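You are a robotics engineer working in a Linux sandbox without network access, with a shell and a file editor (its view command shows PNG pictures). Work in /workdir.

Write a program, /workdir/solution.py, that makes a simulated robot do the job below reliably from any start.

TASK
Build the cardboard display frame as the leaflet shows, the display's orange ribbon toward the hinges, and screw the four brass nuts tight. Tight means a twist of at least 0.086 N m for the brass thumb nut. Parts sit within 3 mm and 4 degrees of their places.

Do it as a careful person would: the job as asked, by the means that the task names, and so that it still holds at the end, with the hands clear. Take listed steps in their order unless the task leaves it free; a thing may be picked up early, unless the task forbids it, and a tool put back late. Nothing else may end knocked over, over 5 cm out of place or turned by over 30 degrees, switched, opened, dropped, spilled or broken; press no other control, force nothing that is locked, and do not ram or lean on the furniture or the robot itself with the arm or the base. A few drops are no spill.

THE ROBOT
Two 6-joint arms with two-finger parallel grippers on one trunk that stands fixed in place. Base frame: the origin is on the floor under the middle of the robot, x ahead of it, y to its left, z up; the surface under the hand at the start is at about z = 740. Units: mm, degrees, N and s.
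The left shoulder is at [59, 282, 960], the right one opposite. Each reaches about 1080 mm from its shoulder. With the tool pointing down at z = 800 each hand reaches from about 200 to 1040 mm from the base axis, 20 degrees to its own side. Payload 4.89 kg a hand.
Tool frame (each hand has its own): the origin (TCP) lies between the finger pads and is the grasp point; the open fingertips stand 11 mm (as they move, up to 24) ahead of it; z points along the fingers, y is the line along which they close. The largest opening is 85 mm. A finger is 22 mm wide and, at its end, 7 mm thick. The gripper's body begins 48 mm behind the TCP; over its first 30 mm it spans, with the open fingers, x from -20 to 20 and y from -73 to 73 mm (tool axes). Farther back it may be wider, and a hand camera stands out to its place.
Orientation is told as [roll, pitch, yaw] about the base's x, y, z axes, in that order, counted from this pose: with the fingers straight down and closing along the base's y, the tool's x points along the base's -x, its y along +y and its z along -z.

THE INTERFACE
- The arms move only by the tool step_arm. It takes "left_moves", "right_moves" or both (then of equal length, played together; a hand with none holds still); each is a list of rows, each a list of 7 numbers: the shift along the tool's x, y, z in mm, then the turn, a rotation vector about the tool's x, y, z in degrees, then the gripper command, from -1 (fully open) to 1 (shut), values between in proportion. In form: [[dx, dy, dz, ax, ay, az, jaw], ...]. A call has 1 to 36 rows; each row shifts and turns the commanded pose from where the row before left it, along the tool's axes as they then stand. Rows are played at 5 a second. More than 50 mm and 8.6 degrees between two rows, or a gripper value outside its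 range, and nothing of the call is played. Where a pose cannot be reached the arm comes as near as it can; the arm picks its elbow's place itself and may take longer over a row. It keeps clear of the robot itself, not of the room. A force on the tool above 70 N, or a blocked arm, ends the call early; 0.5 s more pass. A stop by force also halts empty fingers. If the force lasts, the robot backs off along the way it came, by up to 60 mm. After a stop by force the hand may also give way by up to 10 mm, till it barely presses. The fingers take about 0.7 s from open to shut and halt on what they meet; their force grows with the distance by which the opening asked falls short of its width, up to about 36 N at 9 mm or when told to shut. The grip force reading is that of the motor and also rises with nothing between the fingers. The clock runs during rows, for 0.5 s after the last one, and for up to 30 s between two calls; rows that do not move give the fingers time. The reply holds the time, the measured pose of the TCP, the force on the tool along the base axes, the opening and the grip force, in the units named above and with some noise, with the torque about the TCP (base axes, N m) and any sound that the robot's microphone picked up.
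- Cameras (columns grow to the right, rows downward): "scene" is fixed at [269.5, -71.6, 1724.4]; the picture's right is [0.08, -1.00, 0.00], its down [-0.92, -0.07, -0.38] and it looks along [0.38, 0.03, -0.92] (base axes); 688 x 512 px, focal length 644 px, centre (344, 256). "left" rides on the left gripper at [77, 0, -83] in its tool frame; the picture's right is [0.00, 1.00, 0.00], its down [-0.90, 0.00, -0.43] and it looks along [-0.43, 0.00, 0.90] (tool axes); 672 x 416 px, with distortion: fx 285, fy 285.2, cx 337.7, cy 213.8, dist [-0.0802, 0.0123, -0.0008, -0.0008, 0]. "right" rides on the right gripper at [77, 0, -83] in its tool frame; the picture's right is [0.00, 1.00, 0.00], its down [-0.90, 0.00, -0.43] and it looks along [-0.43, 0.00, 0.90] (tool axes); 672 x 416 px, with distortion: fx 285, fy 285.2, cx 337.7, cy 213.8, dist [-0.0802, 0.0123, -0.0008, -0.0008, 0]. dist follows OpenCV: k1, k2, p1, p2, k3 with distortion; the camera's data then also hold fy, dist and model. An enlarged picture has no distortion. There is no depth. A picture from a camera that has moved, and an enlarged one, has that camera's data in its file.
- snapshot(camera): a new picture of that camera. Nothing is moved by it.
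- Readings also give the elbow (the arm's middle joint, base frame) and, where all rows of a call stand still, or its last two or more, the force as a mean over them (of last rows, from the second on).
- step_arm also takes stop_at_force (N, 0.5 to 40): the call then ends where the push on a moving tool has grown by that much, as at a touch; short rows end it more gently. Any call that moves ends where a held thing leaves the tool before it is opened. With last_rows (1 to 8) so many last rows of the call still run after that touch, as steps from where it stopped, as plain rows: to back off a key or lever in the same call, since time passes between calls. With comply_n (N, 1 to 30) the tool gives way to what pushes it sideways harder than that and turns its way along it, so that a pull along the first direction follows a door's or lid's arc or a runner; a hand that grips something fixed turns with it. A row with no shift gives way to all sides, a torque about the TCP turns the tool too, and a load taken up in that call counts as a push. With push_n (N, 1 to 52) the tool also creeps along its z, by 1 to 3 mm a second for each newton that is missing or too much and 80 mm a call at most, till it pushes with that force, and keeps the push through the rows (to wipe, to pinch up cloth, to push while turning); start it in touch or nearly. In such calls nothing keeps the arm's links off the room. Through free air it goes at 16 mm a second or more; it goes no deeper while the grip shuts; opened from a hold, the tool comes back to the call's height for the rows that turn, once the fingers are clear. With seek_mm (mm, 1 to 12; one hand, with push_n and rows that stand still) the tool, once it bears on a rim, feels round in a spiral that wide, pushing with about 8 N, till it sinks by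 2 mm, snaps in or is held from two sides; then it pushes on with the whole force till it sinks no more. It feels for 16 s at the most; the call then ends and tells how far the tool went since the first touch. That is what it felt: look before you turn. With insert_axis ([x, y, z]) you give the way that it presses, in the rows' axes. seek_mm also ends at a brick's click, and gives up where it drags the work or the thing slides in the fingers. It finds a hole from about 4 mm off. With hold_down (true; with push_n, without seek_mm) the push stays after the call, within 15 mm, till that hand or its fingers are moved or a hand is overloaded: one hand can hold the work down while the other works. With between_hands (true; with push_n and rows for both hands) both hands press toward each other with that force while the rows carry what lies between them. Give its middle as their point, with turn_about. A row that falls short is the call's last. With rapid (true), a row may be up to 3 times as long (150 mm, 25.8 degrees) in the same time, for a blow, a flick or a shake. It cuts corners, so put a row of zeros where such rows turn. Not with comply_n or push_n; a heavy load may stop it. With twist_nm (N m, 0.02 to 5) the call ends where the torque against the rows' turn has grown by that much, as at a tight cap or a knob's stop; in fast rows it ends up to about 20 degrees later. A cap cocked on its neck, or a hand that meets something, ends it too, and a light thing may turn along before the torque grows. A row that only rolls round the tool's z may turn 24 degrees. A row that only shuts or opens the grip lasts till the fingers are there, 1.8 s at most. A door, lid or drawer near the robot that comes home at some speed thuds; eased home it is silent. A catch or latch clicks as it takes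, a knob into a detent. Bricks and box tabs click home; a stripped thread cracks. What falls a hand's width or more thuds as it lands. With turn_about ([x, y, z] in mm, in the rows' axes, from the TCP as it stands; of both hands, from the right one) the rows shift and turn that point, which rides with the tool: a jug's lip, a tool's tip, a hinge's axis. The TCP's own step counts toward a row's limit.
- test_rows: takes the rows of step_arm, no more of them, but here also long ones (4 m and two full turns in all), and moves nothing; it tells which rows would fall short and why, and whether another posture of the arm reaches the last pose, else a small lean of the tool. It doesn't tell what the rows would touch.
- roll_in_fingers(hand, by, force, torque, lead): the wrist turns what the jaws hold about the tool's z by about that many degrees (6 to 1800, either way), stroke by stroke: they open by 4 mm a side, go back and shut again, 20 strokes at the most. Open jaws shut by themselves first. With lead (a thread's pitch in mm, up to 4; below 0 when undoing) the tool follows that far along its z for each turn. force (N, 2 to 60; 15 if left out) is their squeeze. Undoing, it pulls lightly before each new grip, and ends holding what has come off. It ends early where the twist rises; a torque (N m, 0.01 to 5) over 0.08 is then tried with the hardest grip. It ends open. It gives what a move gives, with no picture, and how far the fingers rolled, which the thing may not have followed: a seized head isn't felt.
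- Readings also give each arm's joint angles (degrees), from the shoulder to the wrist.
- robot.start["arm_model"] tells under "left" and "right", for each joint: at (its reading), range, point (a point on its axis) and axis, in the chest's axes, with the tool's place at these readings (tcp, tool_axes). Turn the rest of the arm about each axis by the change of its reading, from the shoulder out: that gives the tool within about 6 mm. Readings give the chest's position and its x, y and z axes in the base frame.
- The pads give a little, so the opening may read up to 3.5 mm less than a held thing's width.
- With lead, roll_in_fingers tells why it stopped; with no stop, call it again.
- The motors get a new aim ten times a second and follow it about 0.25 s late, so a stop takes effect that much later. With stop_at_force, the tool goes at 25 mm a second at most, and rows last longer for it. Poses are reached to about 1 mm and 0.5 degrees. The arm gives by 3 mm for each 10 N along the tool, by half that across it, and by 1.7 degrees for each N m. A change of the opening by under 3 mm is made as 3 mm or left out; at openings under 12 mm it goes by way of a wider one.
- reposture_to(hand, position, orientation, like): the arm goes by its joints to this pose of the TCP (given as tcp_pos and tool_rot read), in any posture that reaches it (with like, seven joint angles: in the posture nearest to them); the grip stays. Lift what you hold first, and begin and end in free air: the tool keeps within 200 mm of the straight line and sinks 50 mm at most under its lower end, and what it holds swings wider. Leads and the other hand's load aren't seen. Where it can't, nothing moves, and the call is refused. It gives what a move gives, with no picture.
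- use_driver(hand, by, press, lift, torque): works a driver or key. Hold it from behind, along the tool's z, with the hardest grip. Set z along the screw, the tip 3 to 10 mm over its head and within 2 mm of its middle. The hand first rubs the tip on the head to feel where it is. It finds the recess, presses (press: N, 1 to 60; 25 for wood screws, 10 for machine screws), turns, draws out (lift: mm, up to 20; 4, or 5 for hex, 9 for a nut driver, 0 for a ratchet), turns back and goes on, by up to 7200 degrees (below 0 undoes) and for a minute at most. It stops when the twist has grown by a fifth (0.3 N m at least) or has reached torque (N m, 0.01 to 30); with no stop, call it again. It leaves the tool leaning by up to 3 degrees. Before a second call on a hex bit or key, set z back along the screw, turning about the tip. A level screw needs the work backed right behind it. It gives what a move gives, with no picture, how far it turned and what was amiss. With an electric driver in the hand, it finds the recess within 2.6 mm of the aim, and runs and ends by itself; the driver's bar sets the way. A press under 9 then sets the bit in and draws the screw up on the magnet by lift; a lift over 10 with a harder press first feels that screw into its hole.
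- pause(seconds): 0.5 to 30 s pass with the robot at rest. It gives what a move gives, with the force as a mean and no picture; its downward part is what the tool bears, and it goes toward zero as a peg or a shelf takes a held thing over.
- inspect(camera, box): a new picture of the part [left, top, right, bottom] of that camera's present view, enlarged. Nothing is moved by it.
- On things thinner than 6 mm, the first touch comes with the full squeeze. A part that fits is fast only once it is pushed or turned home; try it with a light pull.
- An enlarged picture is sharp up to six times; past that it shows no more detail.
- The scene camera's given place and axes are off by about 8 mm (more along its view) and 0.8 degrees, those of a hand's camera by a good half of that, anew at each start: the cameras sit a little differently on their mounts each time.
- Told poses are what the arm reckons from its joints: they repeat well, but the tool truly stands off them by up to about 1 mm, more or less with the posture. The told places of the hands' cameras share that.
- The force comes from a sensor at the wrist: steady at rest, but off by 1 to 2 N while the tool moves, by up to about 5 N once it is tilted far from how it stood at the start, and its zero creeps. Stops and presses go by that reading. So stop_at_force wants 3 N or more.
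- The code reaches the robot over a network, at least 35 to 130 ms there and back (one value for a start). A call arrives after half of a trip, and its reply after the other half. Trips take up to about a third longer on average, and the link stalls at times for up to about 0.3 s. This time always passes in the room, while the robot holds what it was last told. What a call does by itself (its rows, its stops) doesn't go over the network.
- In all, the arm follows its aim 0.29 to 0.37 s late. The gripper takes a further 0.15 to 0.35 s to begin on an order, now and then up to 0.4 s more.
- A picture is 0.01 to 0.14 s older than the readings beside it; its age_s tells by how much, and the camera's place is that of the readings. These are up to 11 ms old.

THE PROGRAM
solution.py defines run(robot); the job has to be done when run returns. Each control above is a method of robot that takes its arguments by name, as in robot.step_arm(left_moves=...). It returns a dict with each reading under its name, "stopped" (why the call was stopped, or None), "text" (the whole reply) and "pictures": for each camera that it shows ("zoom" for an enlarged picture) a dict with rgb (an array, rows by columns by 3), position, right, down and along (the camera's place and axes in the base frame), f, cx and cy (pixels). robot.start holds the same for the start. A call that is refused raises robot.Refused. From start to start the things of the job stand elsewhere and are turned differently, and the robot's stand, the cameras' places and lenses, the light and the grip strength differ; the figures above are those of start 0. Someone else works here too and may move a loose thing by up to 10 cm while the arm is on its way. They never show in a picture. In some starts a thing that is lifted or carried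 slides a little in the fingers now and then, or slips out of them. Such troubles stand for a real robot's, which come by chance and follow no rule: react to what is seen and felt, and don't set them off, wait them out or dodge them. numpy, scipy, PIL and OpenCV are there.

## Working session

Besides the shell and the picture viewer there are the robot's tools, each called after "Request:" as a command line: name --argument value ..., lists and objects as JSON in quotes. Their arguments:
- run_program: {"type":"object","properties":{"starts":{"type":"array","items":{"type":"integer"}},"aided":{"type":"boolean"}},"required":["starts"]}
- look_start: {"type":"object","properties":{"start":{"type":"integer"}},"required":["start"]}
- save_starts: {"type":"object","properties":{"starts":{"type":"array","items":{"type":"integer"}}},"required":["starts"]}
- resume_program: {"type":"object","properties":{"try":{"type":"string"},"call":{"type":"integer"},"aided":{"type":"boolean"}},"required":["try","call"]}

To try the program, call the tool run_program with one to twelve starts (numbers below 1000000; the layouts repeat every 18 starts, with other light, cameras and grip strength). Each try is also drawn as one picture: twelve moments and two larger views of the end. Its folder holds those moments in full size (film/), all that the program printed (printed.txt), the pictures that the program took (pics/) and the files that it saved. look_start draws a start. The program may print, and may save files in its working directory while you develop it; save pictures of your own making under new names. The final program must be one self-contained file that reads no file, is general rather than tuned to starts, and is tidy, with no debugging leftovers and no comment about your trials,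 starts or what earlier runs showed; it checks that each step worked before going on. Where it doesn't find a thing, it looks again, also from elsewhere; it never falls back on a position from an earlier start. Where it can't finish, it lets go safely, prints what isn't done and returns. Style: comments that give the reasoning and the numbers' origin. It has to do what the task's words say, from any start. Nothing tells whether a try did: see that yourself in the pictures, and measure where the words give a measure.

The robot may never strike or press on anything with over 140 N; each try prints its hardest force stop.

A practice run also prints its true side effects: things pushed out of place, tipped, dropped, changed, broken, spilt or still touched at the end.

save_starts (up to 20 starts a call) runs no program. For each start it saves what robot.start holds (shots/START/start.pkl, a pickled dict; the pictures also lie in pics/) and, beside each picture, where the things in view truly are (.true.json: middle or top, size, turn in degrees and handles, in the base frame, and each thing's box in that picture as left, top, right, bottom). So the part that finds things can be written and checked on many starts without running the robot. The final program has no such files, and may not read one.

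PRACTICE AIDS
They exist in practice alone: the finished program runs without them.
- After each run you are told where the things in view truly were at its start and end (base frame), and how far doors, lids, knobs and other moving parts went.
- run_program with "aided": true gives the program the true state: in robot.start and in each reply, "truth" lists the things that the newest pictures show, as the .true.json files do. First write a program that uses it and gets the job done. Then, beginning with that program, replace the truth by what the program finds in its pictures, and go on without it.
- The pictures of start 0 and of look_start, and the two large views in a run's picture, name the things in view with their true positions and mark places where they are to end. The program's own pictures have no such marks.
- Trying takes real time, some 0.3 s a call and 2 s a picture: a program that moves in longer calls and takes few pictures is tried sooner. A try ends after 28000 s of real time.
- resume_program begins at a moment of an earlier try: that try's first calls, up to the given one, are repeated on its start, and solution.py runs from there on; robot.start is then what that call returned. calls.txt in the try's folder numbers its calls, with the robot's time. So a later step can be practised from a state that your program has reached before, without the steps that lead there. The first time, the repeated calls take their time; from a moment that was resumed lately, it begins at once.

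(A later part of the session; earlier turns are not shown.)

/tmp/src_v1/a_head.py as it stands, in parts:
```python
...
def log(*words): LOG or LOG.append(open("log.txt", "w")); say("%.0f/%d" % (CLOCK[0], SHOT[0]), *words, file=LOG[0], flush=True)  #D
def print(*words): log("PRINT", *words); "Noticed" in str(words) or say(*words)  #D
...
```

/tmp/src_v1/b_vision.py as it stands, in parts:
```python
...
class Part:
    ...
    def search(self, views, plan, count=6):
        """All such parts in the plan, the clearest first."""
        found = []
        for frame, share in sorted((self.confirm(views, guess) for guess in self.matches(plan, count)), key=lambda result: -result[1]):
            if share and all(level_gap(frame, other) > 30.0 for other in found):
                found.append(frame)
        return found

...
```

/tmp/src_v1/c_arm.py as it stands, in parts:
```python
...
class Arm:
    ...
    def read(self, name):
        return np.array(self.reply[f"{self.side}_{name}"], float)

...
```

Request:
run_program --starts '[612,604,607,610,616,629]'

```text
start 612: the program ran to its end; ended at 1411 s after 951 calls; force stops 0; side effects: frame back nut on the floor; picture: runs/059_start612/film.png
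truly, at the start (base frame, mm): oak back plate middle [609.0, 59.0, 756.0], turned -46.0 degrees; brown spacer sheet middle [417.0, 120.0, 754.0], turned -44.0 degrees; brown spacer sheet middle [837.0, 38.0, 754.0], turned -41.0 degrees; white frame sheet middle [767.0, -47.0, 754.0], turned -42.0 degrees; white frame sheet middle [495.0, 198.0, 754.0], turned -44.0 degrees; green bezel sheet middle [651.0, 231.0, 751.0], turned -35.0 degrees; display panel middle [627.0, -181.0, 747.0], turned 171.0 degrees; brass thumb nut middle [540.0, 353.0, 746.0], turned 153.0 degrees; brass thumb nut middle [526.0, -104.0, 746.0], turned 105.0 degrees; brass thumb nut middle [669.0, -103.0, 746.0], turned -126.0 degrees; brass thumb nut middle [737.0, 123.0, 746.0], turned -85.0 degrees; frame leaflet middle [865.0, 291.0, 873.0], turned -44.0 degrees; sheet rest middle [495.0, 198.0, 746.0], turned -45.0 degrees; peg strip middle [552.0, -7.0, 747.0], turned -45.0 degrees; sheet rest middle [802.0, -5.0, 746.0], turned -40.0 degrees
truly, at the end (base frame, mm): oak back plate middle [617.0, 84.0, 756.0], turned -60.0 degrees; brown spacer sheet middle [610.0, 80.0, 752.0], turned -60.0 degrees; brown spacer sheet middle [610.0, 80.0, 749.0], turned -60.0 degrees; white frame sheet middle [635.0, 208.0, 753.0], turned 38.0 degrees; white frame sheet middle [768.0, -48.0, 754.0], turned -43.0 degrees; green bezel sheet middle [419.0, 122.0, 754.0], turned -44.0 degrees; display panel middle [610.0, 79.0, 754.0], turned -60.0 degrees; brass thumb nut middle [643.0, 555.0, 8.0], turned -132.0 degrees; brass thumb nut middle [526.0, -104.0, 746.0], turned 105.0 degrees; brass thumb nut middle [669.0, -103.0, 746.0], turned -126.0 degrees; brass thumb nut middle [737.0,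 123.0, 746.0], turned -85.0 degrees; sheet rest middle [466.0, 197.0, 746.0], turned -45.0 degrees
truly, parts that move: mailer left inner wall turns from 90 (shut) to 0 (open) degrees: 0 at the start, 0 to 0 on the way, 0 at the end; mailer left wall top turns from 90 (shut) to 0 (open) degrees: 0 at the start, 0 to 0 on the way, 0 at the end; mailer left front ear turns from 90 (shut) to 0 (open) degrees: -0 at the start, -0 to -0 on the way, -0 at the end
The brown spacer lies partly on the plate.
The brown spacer lies partly on the plate.
The white frame lies partly on the plate.
The green bezel lies in the way.
The green bezel lies in the way.
The green bezel lies in the way.
The white frame lies amiss on the stack.
The white frame lies amiss on the stack.
The white frame lies amiss on the stack.
The white frame lies amiss on the stack.
level 3

start 604: the program ran to its end; ended at 1225 s after 852 calls; force stops 0; side effects: none; picture: runs/059_start604/film.png
truly, at the start (base frame, mm): oak back plate middle [730.0, 30.0, 756.0], turned -45.0 degrees; brown spacer sheet middle [539.0, 88.0, 754.0], turned -44.0 degrees; brown spacer sheet middle [890.0, -83.0, 754.0], turned -52.0 degrees; white frame sheet middle [804.0, -152.0, 754.0], turned -53.0 degrees; white frame sheet middle [617.0, 166.0, 754.0], turned -44.0 degrees; green bezel sheet middle [746.0, 186.0, 754.0], turned 145.0 degrees; display panel middle [806.0, 106.0, 747.0], turned -42.0 degrees; brass thumb nut middle [910.0, 45.0, 746.0], turned -15.0 degrees; brass thumb nut middle [564.0, -30.0, 746.0], turned -43.0 degrees; brass thumb nut middle [617.0, -108.0, 746.0], turned 40.0 degrees; brass thumb nut middle [601.0, -64.0, 746.0], turned 83.0 degrees;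 sheet rest middle [617.0, 166.0, 746.0], turned -45.0 degrees; frame leaflet middle [1008.0, 216.0, 873.0], turned -43.0 degrees; mailer left front ear middle [939.0, -390.0, 741.0], turned to -0.0 degrees (shut 90.0, open 0.0); mailer left inner wall middle [945.0, -273.0, 741.0], turned to 0.0 degrees (shut 90.0, open 0.0); sheet rest middle [847.0, -118.0, 746.0], turned -51.0 degrees
truly, at the end (base frame, mm): oak back plate middle [736.0, 38.0, 756.0], turned -38.0 degrees; brown spacer sheet middle [732.0, 32.0, 749.0], turned -38.0 degrees; brown spacer sheet middle [732.0, 32.0, 752.0], turned -38.0 degrees; white frame sheet middle [804.0, -152.0, 754.0], turned -53.0 degrees; white frame sheet middle [764.0, 94.0, 750.0], turned -42.0 degrees; green bezel sheet middle [539.0, 90.0, 754.0], turned 136.0 degrees; display panel middle [732.0, 32.0, 754.0], turned -38.0 degrees; brass thumb nut middle [910.0, 45.0, 746.0], turned -15.0 degrees; brass thumb nut middle [564.0, -30.0, 746.0], turned -43.0 degrees; brass thumb nut middle [617.0, -108.0, 746.0], turned 40.0 degrees; brass thumb nut middle [601.0, -64.0, 746.0], turned 83.0 degrees; sheet rest middle [617.0, 165.0, 746.0], turned -45.0 degrees
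truly, parts that move: mailer left front ear turns from 90 (shut) to 0 (open) degrees: -0 at the start, -0 to -0 on the way, -0 at the end; mailer left inner wall turns from 90 (shut) to 0 (open) degrees: 0 at the start, 0 to 0 on the way, 0 at the end; mailer left wall top turns from 90 (shut) to 0 (open) degrees: 0 at the start, 0 to 0 on the way, 0 at the end
The brown spacer lies partly on the plate.
The brown spacer lies partly on the plate.
The brown spacer lies partly on the plate.
The brown spacer lies partly on the plate.
The brown spacer lies amiss on the stack.
The brown spacer lies partly on the plate.
The brown spacer lies partly on the plate.
The white frame lies partly on the plate.
level 3

start 607: the program ran to its end; ended at 838 s after 584 calls; force stops 0; side effects: none; picture: runs/059_start607/film.png
truly, at the start (base frame, mm): oak back plate middle [640.0, 12.0, 756.0], turned -38.0 degrees; brown spacer sheet middle [415.0, 56.0, 754.0], turned -47.0 degrees; brown spacer sheet middle [805.0, -87.0, 754.0], turned -40.0 degrees; white frame sheet middle [735.0, -172.0, 754.0], turned -41.0 degrees; white frame sheet middle [497.0, 129.0, 754.0], turned -47.0 degrees; green bezel sheet middle [579.0, 202.0, 754.0], turned -48.0 degrees; display panel middle [709.0, 105.0, 747.0], turned -51.0 degrees; brass thumb nut middle [616.0, -264.0, 746.0], turned -35.0 degrees; brass thumb nut middle [861.0, 5.0, 746.0], turned 4.0 degrees; brass thumb nut middle [425.0, -69.0, 746.0], turned 144.0 degrees; brass thumb nut middle [491.0, -140.0, 746.0], turned 29.0 degrees; sheet rest middle [770.0, -130.0, 746.0], turned -39.0 degrees; frame leaflet middle [909.0, 171.0, 873.0], turned -41.0 degrees; peg strip middle [552.0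, -78.0, 747.0], turned -45.0 degrees; mailer left inner wall middle [839.0, -308.0, 741.0], turned to 0.0 degrees (shut 90.0, open 0.0); mailer left wall top middle [863.0, -332.0, 741.0], turned to 0.0 degrees (shut 90.0, open 0.0)
truly, at the end (base frame, mm): oak back plate middle [641.0, 13.0, 756.0], turned -38.0 degrees; brown spacer sheet middle [636.0, 6.0, 749.0], turned -38.0 degrees; brown spacer sheet middle [565.0, -71.0, 746.0], turned -41.0 degrees; white frame sheet middle [735.0, -172.0, 754.0], turned -41.0 degrees; white frame sheet middle [497.0, 129.0, 754.0], turned -47.0 degrees; green bezel sheet middle [579.0, 202.0, 754.0], turned -48.0 degrees; display panel middle [709.0, 105.0, 747.0], turned -51.0 degrees; brass thumb nut middle [616.0, -264.0, 746.0], turned -35.0 degrees; brass thumb nut middle [861.0, 5.0, 746.0], turned 4.0 degrees; brass thumb nut middle [425.0, -69.0, 746.0], turned 144.0 degrees; brass thumb nut middle [491.0, -140.0, 746.0], turned 29.0 degrees; door middle [440.0, 864.0, 999.0], turned to 0.0 degrees (shut 0.0, open 100.0); sheet rest middle [497.0, 129.0, 746.0], turned -48.0 degrees
truly, parts that move: mailer left inner wall turns from 90 (shut) to 0 (open) degrees: 0 at the start, 0 to 0 on the way, 0 at the end; mailer left wall top turns from 90 (shut) to 0 (open) degrees: 0 at the start, 0 to 0 on the way, 0 at the end; door turns from 0 (shut) to 100 (open) degrees: 0 at the start, 0 to 0 on the way, 0 at the end
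The brown spacer lies partly on the plate.
level 1

start 610: the program ran to its end; ended at 1483 s after 1313 calls; force stops 0; side effects: none; picture: runs/059_start610/film.png
truly, at the start (base frame, mm): oak back plate middle [629.0, 11.0, 756.0], turned -46.0 degrees; brown spacer sheet middle [429.0, 59.0, 754.0], turned -45.0 degrees; brown spacer sheet middle [755.0, -136.0, 754.0], turned -51.0 degrees; white frame sheet middle [670.0, -206.0, 754.0], turned -52.0 degrees; white frame sheet middle [509.0, 135.0, 754.0], turned -45.0 degrees; green bezel sheet middle [588.0, 211.0, 754.0], turned -46.0 degrees; display panel middle [764.0, 66.0, 747.0], turned -38.0 degrees; brass thumb nut middle [413.0, -28.0, 746.0], turned -114.0 degrees; brass thumb nut middle [489.0, -89.0, 746.0], turned -112.0 degrees; brass thumb nut middle [835.0, -58.0, 746.0], turned 152.0 degrees; brass thumb nut middle [519.0, 1.0, 746.0], turned -152.0 degrees; frame leaflet middle [804.0, 238.0, 873.0], turned -45.0 degrees; sheet rest middle [712.0, -171.0, 746.0], turned -50.0 degrees; peg strip middle [552.0, -78.0, 747.0], turned -45.0 degrees; sheet rest middle [509.0, 135.0, 746.0], turned -46.0 degrees; mailer left inner wall middle [839.0, -308.0, 741.0], turned to 0.0 degrees (shut 90.0, open 0.0)
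truly, at the end (base frame, mm): oak back plate middle [629.0, 10.0, 756.0], turned -46.0 degrees; brown spacer sheet middle [624.0, 5.0, 752.0], turned -46.0 degrees; brown spacer sheet middle [623.0, 5.0, 749.0], turned -46.0 degrees; white frame sheet middle [623.0, 4.0, 756.0], turned -46.0 degrees; white frame sheet middle [624.0, 5.0, 759.0], turned -46.0 degrees; green bezel sheet middle [686.0, 54.0, 746.0], turned -46.0 degrees; display panel middle [624.0, 5.0, 754.0], turned -46.0 degrees; brass thumb nut middle [413.0, -28.0, 746.0], turned -114.0 degrees; brass thumb nut middle [489.0, -89.0, 746.0], turned -112.0 degrees; brass thumb nut middle [835.0, -58.0, 746.0], turned 152.0 degrees; brass thumb nut middle [519.0, 1.0, 746.0], turned -152.0 degrees; door middle [440.0, 864.0, 999.0], turned to 0.0 degrees (shut 0.0, open 100.0); sheet rest middle [509.0, 135.0, 746.0], turned -46.0 degrees
truly, parts that move: mailer left inner wall turns from 90 (shut) to 0 (open) degrees: 0 at the start, 0 to 0 on the way, 0 at the end; door turns from 0 (shut) to 100 (open) degrees: 0 at the start, 0 to 0 on the way, 0 at the end; mailer left wall top turns from 90 (shut) to 0 (open) degrees: 0 at the start, 0 to 0 on the way, 0 at the end; mailer left lid wing turns from 90 (shut) to 0 (open) degrees: 0 at the start, 0 to 0 on the way, 0 at the end; mailer left back ear turns from 90 (shut) to 0 (open) degrees: 0 at the start, 0 to 0 on the way, 0 at the end
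The brown spacer lies partly on the plate.
The white frame lies partly on the plate.
The white frame lies partly on the plate.
The green bezel lies partly on the plate.
level 5

start 616: the program ran to its end; ended at 1182 s after 882 calls; force stops 0; side effects: none; picture: runs/059_start616/film.png
truly, at the start (base frame, mm): oak back plate middle [628.0, -64.0, 756.0], turned -44.0 degrees; brown spacer sheet middle [426.0, -8.0, 754.0], turned -47.0 degrees; brown spacer sheet middle [837.0, -128.0, 754.0], turned -41.0 degrees; white frame sheet middle [766.0, -211.0, 754.0], turned -42.0 degrees; white frame sheet middle [509.0, 65.0, 754.0], turned -47.0 degrees; green bezel sheet middle [591.0, 138.0, 754.0], turned -48.0 degrees; display panel middle [725.0, 6.0, 747.0], turned -54.0 degrees; brass thumb nut middle [479.0, -165.0, 746.0], turned -100.0 degrees; brass thumb nut middle [394.0, -105.0, 746.0], turned -57.0 degrees; brass thumb nut middle [712.0, -272.0, 746.0], turned -60.0 degrees; brass thumb nut middle [624.0, -311.0, 746.0], turned -87.0 degrees; frame leaflet middle [826.0, 136.0, 873.0], turned -46.0 degrees; sheet rest middle [509.0, 65.0, 746.0], turned -48.0 degrees; peg strip middle [552.0, -148.0, 747.0], turned -45.0 degrees; mailer left inner wall middle [839.0, -379.0, 741.0], turned to 0.0 degrees (shut 90.0, open 0.0); mailer left front ear middle [833.0, -496.0, 741.0], turned to -0.0 degrees (shut 90.0, open 0.0)
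truly, at the end (base frame, mm): oak back plate middle [630.0, -63.0, 756.0], turned -45.0 degrees; brown spacer sheet middle [624.0, -69.0, 749.0], turned -45.0 degrees; brown spacer sheet middle [624.0, -68.0, 752.0], turned -45.0 degrees; white frame sheet middle [625.0, -68.0, 756.0], turned -45.0 degrees; white frame sheet middle [554.0, -118.0, 746.0], turned -41.0 degrees; green bezel sheet middle [592.0, 144.0, 754.0], turned -46.0 degrees; display panel middle [625.0, -69.0, 754.0], turned -45.0 degrees; brass thumb nut middle [479.0, -165.0, 746.0], turned -100.0 degrees; brass thumb nut middle [394.0, -105.0, 746.0], turned -57.0 degrees; brass thumb nut middle [712.0, -272.0, 746.0], turned -60.0 degrees; brass thumb nut middle [624.0, -311.0, 746.0], turned -87.0 degrees; door middle [440.0, 793.0, 999.0], turned to 0.0 degrees (shut 0.0, open 100.0); peg strip middle [541.0, -161.0, 747.0], turned -41.0 degrees
truly, parts that move: mailer left inner wall turns from 90 (shut) to 0 (open) degrees: 0 at the start, 0 to 0 on the way, 0 at the end; mailer left front ear turns from 90 (shut) to 0 (open) degrees: -0 at the start, -0 to -0 on the way, -0 at the end; door turns from 0 (shut) to 100 (open) degrees: 0 at the start, 0 to 0 on the way, 0 at the end; mailer left wall top turns from 90 (shut) to 0 (open) degrees: 0 at the start, 0 to 0 on the way, 0 at the end; mailer left outer wall turns from 90 (shut) to 0 (open) degrees: -0 at the start, -0 to -0 on the way, -0 at the end
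The brown spacer lies partly on the plate.
The display lies amiss on the stack.
The white frame lies partly on the plate.
The white frame lies partly on the plate.
level 4

start 629: the program ran to its end; ended at 791 s after 622 calls; force stops 0; side effects: none; picture: runs/059_start629/film.png
truly, at the start (base frame, mm): oak back plate middle [686.0, 42.0, 756.0], turned -44.0 degrees; brown spacer sheet middle [488.0, 120.0, 754.0], turned -44.0 degrees; brown spacer sheet middle [874.0, -31.0, 754.0], turned -44.0 degrees; white frame sheet middle [799.0, -111.0, 754.0], turned -45.0 degrees; white frame sheet middle [566.0, 198.0, 754.0], turned -44.0 degrees; green bezel sheet middle [643.0, 276.0, 754.0], turned -45.0 degrees; display panel middle [751.0, 128.0, 747.0], turned -38.0 degrees; brass thumb nut middle [823.0, 143.0, 746.0], turned -87.0 degrees; brass thumb nut middle [543.0, 10.0, 746.0], turned 136.0 degrees; brass thumb nut middle [576.0, -109.0, 746.0], turned 145.0 degrees; brass thumb nut middle [692.0, -113.0, 746.0], turned -139.0 degrees; sheet rest middle [566.0, 198.0, 746.0], turned -45.0 degrees; peg strip middle [622.0, -7.0, 747.0], turned -45.0 degrees; frame leaflet middle [934.0, 254.0, 873.0], turned -48.0 degrees
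truly, at the end (base frame, mm): oak back plate middle [686.0, 42.0, 756.0], turned -44.0 degrees; brown spacer sheet middle [681.0, 37.0, 752.0], turned -44.0 degrees; brown spacer sheet middle [681.0, 36.0, 749.0], turned -44.0 degrees; white frame sheet middle [681.0, 37.0, 759.0], turned -44.0 degrees; white frame sheet middle [681.0, 37.0, 756.0], turned -44.0 degrees; green bezel sheet middle [681.0, 36.0, 763.0], turned -45.0 degrees; display panel middle [680.0, 37.0, 754.0], turned -44.0 degrees; brass thumb nut middle [823.0, 143.0, 746.0], turned -87.0 degrees; brass thumb nut middle [532.0, 0.0, 746.0], turned 144.0 degrees; brass thumb nut middle [576.0, -109.0, 746.0], turned 145.0 degrees; brass thumb nut middle [692.0, -113.0, 746.0], turned -139.0 degrees; sheet rest middle [566.0, 198.0, 746.0], turned -45.0 degrees
truly, parts that move: mailer left inner wall turns from 90 (shut) to 0 (open) degrees: 0 at the start, 0 to 0 on the way, 0 at the end; mailer left wall top turns from 90 (shut) to 0 (open) degrees: 0 at the start, 0 to 0 on the way, 0 at the end
The brown spacer lies partly on the plate.
The white frame lies partly on the plate.
The white frame lies partly on the plate.
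The green bezel lies partly on the plate.
level 6
```

```bash
cd /workdir; for s in 607 610 616; do echo "=== $s"; python - <<EOF
import re
L=open('runs/059_start$s/log.txt').read().split('\n')
i=max(k for k,l in enumerate(L) if 'DROP' in l)
n=0
for l in L[i:]:
    if re.search('follow share|outline shares|joint|tips share|TROUBLE',l): continue
    print(l[:170]); n+=1
    if n>34: break
EOF
done
```

```text
=== 607
156/46 PRINT DROP brown spacer [-14. -47.  65.] yaw 12
160/46 PRINT Noticed: test drop.
172/47 sighted brown spacer [595.06 -24.37 761.57] yaw 152.58 tilt 22.60
172/47 PRINT The brown spacer lies partly on the plate.
182/48 sighted brown spacer [595.21 -24.07 762.72] yaw 152.33 tilt 22.28
184/49 sighted brown spacer [595.15 -24.15 762.54] yaw 152.32 tilt 22.27
186/49    stop left 190.5 stopped in row 18 (left hand): the force on the tool changed by as much as was asked; the commanded pose now l [-0.4 -0.4  1.5]
195/49 PRINT Noticed: the brown spacer leaned too steeply to be gripped.
219/58 check: absent brown spacer
224/67 overview plate [638.94   4.21 742.62] yaw -38.26 tilt 0.03
224/67 survey {'brown spacer': [array([584., -55.])], 'display': [array([713., 103.])], 'white frame': [array([501., 127.]), array([ 739., -175.])], 'green bezel': [array
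236/70 plate left [635.85   6.36 747.63] yaw -37.88 tilt 0.00 share 0.76
239/71 sighted brown spacer [580.98 -52.51 751.35] yaw 140.16 tilt 0.84
242/72    over left [580.69 -52.35 751.29] yaw 140.16 tilt 0.92 grasp [-0.    0.    5.73] yaw -0.00 tilt 180.00
243/72    stop left 245.6 stopped in row 9 (left hand): the force on the tool changed by as much as was asked; the commanded pose now li [-1.1 -0.9  1.9]
250/73    over left [580.72 -52.51 751.59] yaw 140.15 tilt 0.97 grasp [22.   -0.    5.73] yaw -0.00 tilt 180.00
251/73    stop left 252.9 stopped in row 9 (left hand): the force on the tool changed by as much as was asked; the commanded pose now li [-0.8 -0.4  0.4]
257/74 sighted brown spacer [581.03 -52.44 751.38] yaw 140.14 tilt 0.99
268/74 PRINT Noticed: the fingers found no free place on the brown spacer.
290/83 check: absent brown spacer
296/92 overview plate [637.82   4.04 744.03] yaw -37.96 tilt 0.11
296/92 survey {'brown spacer': [array([568., -73.])], 'display': [array([713., 103.])], 'white frame': [array([501., 127.]), array([ 739., -175.])], 'green bezel': [array
308/95 plate right [635.58   6.34 746.51] yaw -37.58 tilt 0.01 share 0.74
315/96 sighted brown spacer [564.84 -71.13 747.56] yaw 139.47 tilt 7.08
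315/96 PRINT Noticed: the fingers found no free place on the brown spacer.
344/105 check: absent brown spacer
350/114 overview plate [638.11   4.   743.58] yaw -37.95 tilt 0.08
350/114 survey {'brown spacer': [array([568., -73.])], 'display': [array([713., 103.])], 'white frame': [array([501., 127.]), array([ 739., -175.])], 'green bezel': [arra
363/117 plate right [635.6    6.02 746.36] yaw -37.59 tilt 0.01 share 0.69
371/118 sighted brown spacer [564.86 -71.25 747.74] yaw 139.44 tilt 7.10
371/118 PRINT Noticed: the fingers found no free place on the brown spacer.
400/127 check: absent brown spacer
406/136 overview plate [638.64   3.92 742.76] yaw -37.99 tilt 0.03
406/136 survey {'brown spacer': [array([568., -73.])], 'display': [array([713., 103.])], 'white frame': [array([501., 127.]), array([ 739., -175.])], 'green bezel': [arra
418/139 plate right [635.47   5.99 746.53] yaw -37.59 tilt 0.01 share 0.67
=== 610
762/278 PRINT DROP green bezel [ 9. 52. 65.] yaw 3
765/278 PRINT Noticed: test drop.
777/279 sighted green bezel [673.56  37.59 760.44] yaw 137.46 tilt 26.73
777/279 PRINT The green bezel lies partly on the plate.
786/280 sighted green bezel [673.38  37.74 760.26] yaw 137.42 tilt 26.58
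789/281 sighted green bezel [673.39  37.74 760.3 ] yaw 137.43 tilt 26.61
791/281    stop right 795.3 stopped in row 19 (right hand): the force on the tool changed by as much as was asked; the commanded pose now  [-0.2 -0.9  3.1]
800/281 PRINT Noticed: the green bezel leaned too steeply to be gripped.
823/284 check: absent green bezel
828/293 overview plate [938.11 -65.51 762.04] yaw 3.91 tilt 0.04
828/293 survey {'brown spacer': [], 'display': [], 'white frame': [], 'green bezel': []}
846/305 overview plate None
846/305 survey {'brown spacer': [], 'display': [], 'white frame': [], 'green bezel': []}
846/305 overview plate None
846/305 survey {'brown spacer': [], 'display': [], 'white frame': [], 'green bezel': [array([686.,  54.])]}
863/314 PRINT Noticed: the stack does not show where and as it should.
880/317 check: absent green bezel
885/326 overview plate [952.91 -74.27 752.36] yaw 3.98 tilt 0.04
885/326 survey {'brown spacer': [], 'display': [], 'white frame': [], 'green bezel': []}
903/338 overview plate None
903/338 survey {'brown spacer': [], 'display': [], 'white frame': [], 'green bezel': []}
903/338 overview plate None
903/338 survey {'brown spacer': [], 'display': [], 'white frame': [], 'green bezel': [array([686.,  54.])]}
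922/347 PRINT Noticed: the stack does not show where and as it should.
939/350 check: absent green bezel
944/359 overview plate [936.77 -72.24 756.43] yaw 3.80 tilt 0.04
944/359 survey {'brown spacer': [], 'display': [], 'white frame': [], 'green bezel': []}
962/371 overview plate None
962/371 survey {'brown spacer': [], 'display': [], 'white frame': [], 'green bezel': []}
962/371 overview plate None
962/371 survey {'brown spacer': [], 'display': [], 'white frame': [], 'green bezel': [array([686.,  54.])]}
980/380 PRINT Noticed: the stack does not show where and as it should.
997/383 check: absent green bezel
1002/392 overview plate [940.77 -71.22 757.93] yaw 3.89 tilt 0.02
1002/392 survey {'brown spacer': [], 'display': [], 'white frame': [], 'green bezel': []}
=== 616
592/174 PRINT DROP white frame [-14. -65.  66.] yaw 2
595/174 PRINT Noticed: test drop.
603/175 sighted white frame [ 567.39 -104.41  763.25] yaw 136.16 tilt 18.54
603/175 PRINT The white frame lies partly on the plate.
612/176 sighted white frame [ 567.12 -104.57  763.47] yaw 136.38 tilt 18.67
616/177 sighted white frame [ 567.07 -104.68  763.68] yaw 136.39 tilt 18.92
627/177 PRINT Noticed: the white frame leaned too steeply to be gripped.
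652/186 check: absent white frame
658/195 overview plate [609.53 -73.26 739.71] yaw -45.34 tilt 0.09
658/195 survey {'brown spacer': [], 'display': [], 'white frame': [array([ 539., -121.])], 'green bezel': [array([578., 140.])]}
669/198 plate right [623.62 -68.28 746.72] yaw -44.96 tilt 0.00 share 0.63
673/199 sighted white frame [ 553.59 -117.36  747.95] yaw 138.65 tilt 7.31
673/199 PRINT Noticed: the fingers found no free place on the white frame.
700/208 check: absent white frame
706/217 overview plate [609.53 -73.26 739.76] yaw -45.34 tilt 0.09
706/217 survey {'brown spacer': [], 'display': [], 'white frame': [array([ 539., -121.])], 'green bezel': [array([578., 140.])]}
717/220 plate right [623.82 -68.29 746.74] yaw -44.99 tilt 0.00 share 0.60
720/221 sighted white frame [ 553.49 -117.57  747.9 ] yaw 138.64 tilt 7.32
720/221 PRINT Noticed: the fingers found no free place on the white frame.
748/230 check: absent white frame
754/239 overview plate [609.53 -73.27 739.82] yaw -45.34 tilt 0.09
754/239 survey {'brown spacer': [], 'display': [], 'white frame': [array([ 539., -121.])], 'green bezel': [array([578., 140.])]}
764/242 plate right [623.87 -68.21 746.78] yaw -44.96 tilt 0.00 share 0.62
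768/243 sighted white frame [ 553.51 -117.6   748.07] yaw 138.68 tilt 7.39
768/243 PRINT Noticed: the fingers found no free place on the white frame.
795/252 check: absent white frame
801/261 overview plate [609.53 -73.25 739.66] yaw -45.34 tilt 0.09
801/261 survey {'brown spacer': [], 'display': [], 'white frame': [array([ 539., -121.])], 'green bezel': [array([578., 140.])]}
811/264 plate right [623.99 -68.55 746.63] yaw -44.98 tilt 0.00 share 0.63
815/265 sighted white frame [ 553.54 -117.6   748.02] yaw 138.66 tilt 7.38
815/265 PRINT Noticed: the fingers found no free place on the white frame.
842/274 check: absent white frame
848/283 overview plate [609.54 -73.26 739.71] yaw -45.34 tilt 0.09
848/283 survey {'brown spacer': [], 'display': [], 'white frame': [array([ 539., -121.])], 'green bezel': [array([578., 140.])]}
858/286 plate right [623.6  -68.33 746.58] yaw -44.98 tilt 0.00 share 0.64
```

```bash
cd /workdir; for s in 612 604; do echo "=== $s"; python - <<EOF
import re
L=open('runs/059_start$s/log.txt').read().split('\n')
i=max(k for k,l in enumerate(L) if 'DROP' in l)
n=0
for l in L[i:]:
    if re.search('follow share|outline shares|joint|tips share|TROUBLE|overview|absent',l): continue
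    print(l[:150]); n+=1
    if n>(75 if $s==612 else 22): break
EOF
done
```

```text
=== 612
399/108 PRINT DROP white frame [-26.  58.  66.] yaw 7
403/108 PRINT Noticed: test drop.
415/109 sighted white frame [625.45 111.76 757.28] yaw 140.32 tilt 14.58
415/109 PRINT The white frame lies partly on the plate.
425/110 sighted white frame [624.81 111.99 755.87] yaw 140.79 tilt 14.36
427/111 sighted white frame [624.86 112.09 755.85] yaw 140.83 tilt 14.40
429/111    stop right 433.9 stopped in row 18 (right hand): the force on the tool changed by as much as was asked; the commanded pose now  [-0.5 -1.2 
439/111 PRINT Noticed: the white frame leaned too steeply to be gripped.
470/123 survey {'brown spacer': [], 'display': [], 'white frame': [array([637., 149.]), array([488., 218.])], 'green bezel': [array([645., 253.])]}
480/126 plate right [605.16  59.14 746.77] yaw -49.95 tilt 0.00 share 0.67
483/127 sighted white frame [641.92 127.95 752.79] yaw 155.04 tilt 17.19
486/128 sighted white frame [641.66 128.32 754.77] yaw 154.73 tilt 16.91
496/128 PRINT Noticed: the white frame leaned too steeply to be gripped.
527/140 survey {'brown spacer': [], 'display': [], 'white frame': [array([646., 171.]), array([487., 218.])], 'green bezel': [array([671., 270.])]}
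538/143 plate right [606.26  62.95 746.81] yaw -52.57 tilt 0.00 share 0.63
542/144 sighted white frame [650.86 149.71 753.75] yaw 172.48 tilt 16.65
545/145 sighted white frame [650.7  149.68 754.43] yaw 172.36 tilt 16.62
556/145 PRINT Noticed: the white frame leaned too steeply to be gripped.
588/157 survey {'brown spacer': [], 'display': [], 'white frame': [array([482., 223.]), array([649., 193.])], 'green bezel': [array([665., 284.])]}
598/160 plate right [608.58  71.55 747.03] yaw -57.23 tilt 0.00 share 0.53
603/161 sighted white frame [654.14 171.56 754.08] yaw 4.73 tilt 16.59
603/161 PRINT The green bezel lies in the way.
607/170 survey {'brown spacer': [], 'display': [], 'white frame': [array([482., 223.]), array([649., 193.])], 'green bezel': [array([665., 284.])]}
619/171 sighted green bezel [671.9  262.07 751.18] yaw 153.86 tilt 11.85
622/172    over left [671.89 262.05 751.08] yaw 153.83 tilt 11.83 grasp [0.   0.   5.73] yaw 180.00 tilt 180.00
624/172    stop left 626.9 stopped in row 9 (left hand): the force on the tool changed by as much as was asked; the commanded pose now li [-0.8 -0.5  
631/173    over left [672.1  261.96 750.81] yaw 153.79 tilt 11.79 grasp [-22.    -0.     5.73] yaw 180.00 tilt 180.00
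632/173    stop left 634.0 stopped in row 6 (left hand): the force on the tool changed by as much as was asked; the commanded pose now li [-0.3 -0.1  
642/174    over left [672.16 262.04 751.11] yaw 153.85 tilt 11.75 grasp [22.   -0.    5.73] yaw -0.00 tilt 180.00
645/174    stop left 647.3 stopped in row 9 (left hand): the force on the tool changed by as much as was asked; the commanded pose now li [ 0.1 -1.   
652/175 sighted green bezel [671.85 261.95 750.99] yaw 153.82 tilt 11.81
663/175 PRINT Noticed: the fingers found no free place on the green bezel.
693/187 survey {'brown spacer': [], 'display': [], 'white frame': [array([649., 193.]), array([482., 223.])], 'green bezel': [array([670., 312.])]}
703/190 plate right [608.43  71.41 747.09] yaw -57.22 tilt 0.01 share 0.55
707/191 sighted white frame [654.36 171.44 753.72] yaw 4.85 tilt 16.57
710/192 sighted white frame [654.23 171.61 754.6 ] yaw 4.67 tilt 16.49
719/192    SOUND ['heard: thud, thud']
721/192 PRINT Noticed: the white frame leaned too steeply to be gripped.
752/204 survey {'brown spacer': [], 'display': [], 'white frame': [array([477., 228.]), array([646., 215.])], 'green bezel': [array([659., 325.])]}
762/207 plate right [609.    81.   746.87] yaw -59.53 tilt 0.00 share 0.43
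767/208 sighted white frame [651.04 193.44 753.92] yaw 17.19 tilt 16.09
767/208 PRINT The green bezel lies in the way.
772/217 survey {'brown spacer': [], 'display': [], 'white frame': [array([477., 228.]), array([646., 215.])], 'green bezel': [array([659., 325.])]}
782/218 sighted green bezel [666.14 303.16 746.54] yaw 135.61 tilt 6.71
785/219    over left [665.63 303.27 747.93] yaw 135.53 tilt 6.28 grasp [-0.    0.    5.73] yaw -0.00 tilt 180.00
787/219    stop left 787.9 stopped in row 3 (left hand): the force on the tool changed by as much as was asked; the commanded pose now li [-0.4 -0.4  
792/220    over left [665.32 303.   747.06] yaw 135.66 tilt 2.87 grasp [22.   -0.    5.73] yaw -0.00 tilt 180.00
794/220    stop left 795.9 stopped in row 5 (left hand): the force on the tool changed by as much as was asked; the commanded pose now li [0.  0.1 1. 
804/221    over left [665.5  303.2  747.32] yaw 135.63 tilt 2.88 grasp [-22.    -0.     5.73] yaw 180.00 tilt 180.00
806/221    stop left 808.3 stopped in row 6 (left hand): the force on the tool changed by as much as was asked; the commanded pose now li [-0.2 -0.7  
813/222 sighted green bezel [665.47 303.34 747.57] yaw 135.68 tilt 3.11
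827/222 PRINT Noticed: the fingers found no free place on the green bezel.
857/234 survey {'brown spacer': [], 'display': [], 'white frame': [array([459., 215.]), array([640., 209.])], 'green bezel': [array([639., 303.])]}
867/237 plate right [609.26  80.96 746.87] yaw -59.51 tilt 0.00 share 0.46
873/238 sighted white frame [644.48 187.66 754.71] yaw 15.82 tilt 17.20
873/238 PRINT The green bezel lies in the way.
878/247 survey {'brown spacer': [], 'display': [], 'white frame': [array([459., 215.]), array([640., 209.])], 'green bezel': [array([639., 303.])]}
888/248 sighted green bezel [645.95 281.43 747.52] yaw 134.60 tilt 2.75
892/249    over left [646.2  281.54 747.73] yaw 134.62 tilt 2.89 grasp [0.   0.   5.73] yaw 180.00 tilt 180.00
893/249    stop left 895.0 stopped in row 8 (left hand): the force on the tool changed by as much as was asked; the commanded pose now li [-0.5 -0.5  
899/250    over left [646.14 281.61 747.48] yaw 134.62 tilt 2.94 grasp [-22.    -0.     5.73] yaw 180.00 tilt 180.00
908/251    held [-22.66   0.04   6.16] yaw 179.72 tilt 179.89 w 78.1 19.4 sharp-rough [0. 0. 0.] [0. 0. 0.]
914/252    held [-22.67   0.06   6.15] yaw 179.70 tilt 179.88 w 78.1 19.9 sharp-rough [0. 0. 0.] [0. 0. 0.]
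914/252    stop left 916.7 stopped in row 10 (left hand): the force on the tool changed by as much as was asked; the commanded pose now l [ 0.5 -1.   
949/258 plate left [609.56  80.63 747.02] yaw -59.64 tilt 0.00 share 0.46
954/259 sighted white frame [645.58 187.29 753.86] yaw 15.65 tilt 17.06
956/260 sighted white frame [645.28 187.51 754.42] yaw 15.56 tilt 17.02
967/260 PRINT Noticed: the white frame leaned too steeply to be gripped.
998/272 survey {'brown spacer': [], 'display': [], 'white frame': [array([459., 216.])], 'green bezel': [array([411., 140.])]}
1007/275 plate left [609.71  81.87 746.86] yaw -59.51 tilt 0.00 share 0.45
1011/276 sighted white frame [465.46 196.54 754.39] yaw 135.23 tilt 0.58
1014/277    over left [465.44 196.16 754.99] yaw 135.25 tilt 0.15 grasp [-0.    0.    5.73] yaw -0.00 tilt 180.00
1016/277    stop left 1019.0 stopped in row 9 (left hand): the force on the tool changed by as much as was asked; the commanded pose now li [ 0.2 -1.2
1023/278    over left [465.6  196.43 755.3 ] yaw 135.23 tilt 0.09 grasp [22.   -0.    5.73] yaw -0.00 tilt 180.00
1032/279    held [-21.96   0.03   7.9 ] yaw -0.55 tilt 179.45 w 78.4 19.5 sharp-rough [0. 0. 0.] [0. 0. 0.]
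1037/280    near studs [-0.1  -0.19 -0.  ] share 0.92
=== 604
661/167 PRINT DROP white frame [-11.  53.  65.] yaw 5
665/167 PRINT Noticed: test drop.
677/168 sighted white frame [758.04  84.1  762.  ] yaw 142.92 tilt 26.78
677/168 PRINT The white frame lies partly on the plate.
679/169 sighted white frame [757.86  84.36 762.13] yaw 142.88 tilt 26.76
682/170 sighted white frame [757.86  84.39 762.2 ] yaw 142.89 tilt 26.76
688/170    stop left 692.2 stopped in row 19 (left hand): the force on the tool changed by as much as was asked; the commanded pose now l [-1.  -0.4  
697/170 PRINT Noticed: the white frame leaned too steeply to be gripped.
727/182 survey {'brown spacer': [], 'display': [], 'white frame': [array([ 816., -160.]), array([774.,  89.])], 'green bezel': [array([548.,  86.])]}
737/185 plate right [731.06  31.55 746.47] yaw -38.37 tilt 0.01 share 0.66
740/186 sighted white frame [764.    94.23 751.81] yaw 137.53 tilt 10.83
740/186 PRINT Noticed: the fingers found no free place on the white frame.
771/198 survey {'brown spacer': [], 'display': [], 'white frame': [array([ 816., -160.]), array([774.,  89.])], 'green bezel': [array([548.,  86.])]}
782/201 plate right [730.84  31.54 746.75] yaw -38.36 tilt 0.01 share 0.66
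785/202 sighted white frame [764.1   94.32 751.77] yaw 137.55 tilt 10.92
785/202 PRINT Noticed: the fingers found no free place on the white frame.
817/214 survey {'brown spacer': [], 'display': [], 'white frame': [array([ 816., -160.]), array([774.,  89.])], 'green bezel': [array([548.,  86.])]}
828/217 plate right [730.93  31.55 746.88] yaw -38.37 tilt 0.01 share 0.67
831/218 sighted white frame [764.09  94.33 751.52] yaw 137.53 tilt 10.89
831/218 PRINT Noticed: the fingers found no free place on the white frame.
863/230 survey {'brown spacer': [], 'display': [], 'white frame': [array([ 816., -160.]), array([774.,  89.])], 'green bezel': [array([548.,  86.])]}
873/233 plate right [730.96  31.49 746.7 ] yaw -38.36 tilt 0.01 share 0.66
876/234 sighted white frame [764.08  94.3  751.67] yaw 137.50 tilt 11.00
```

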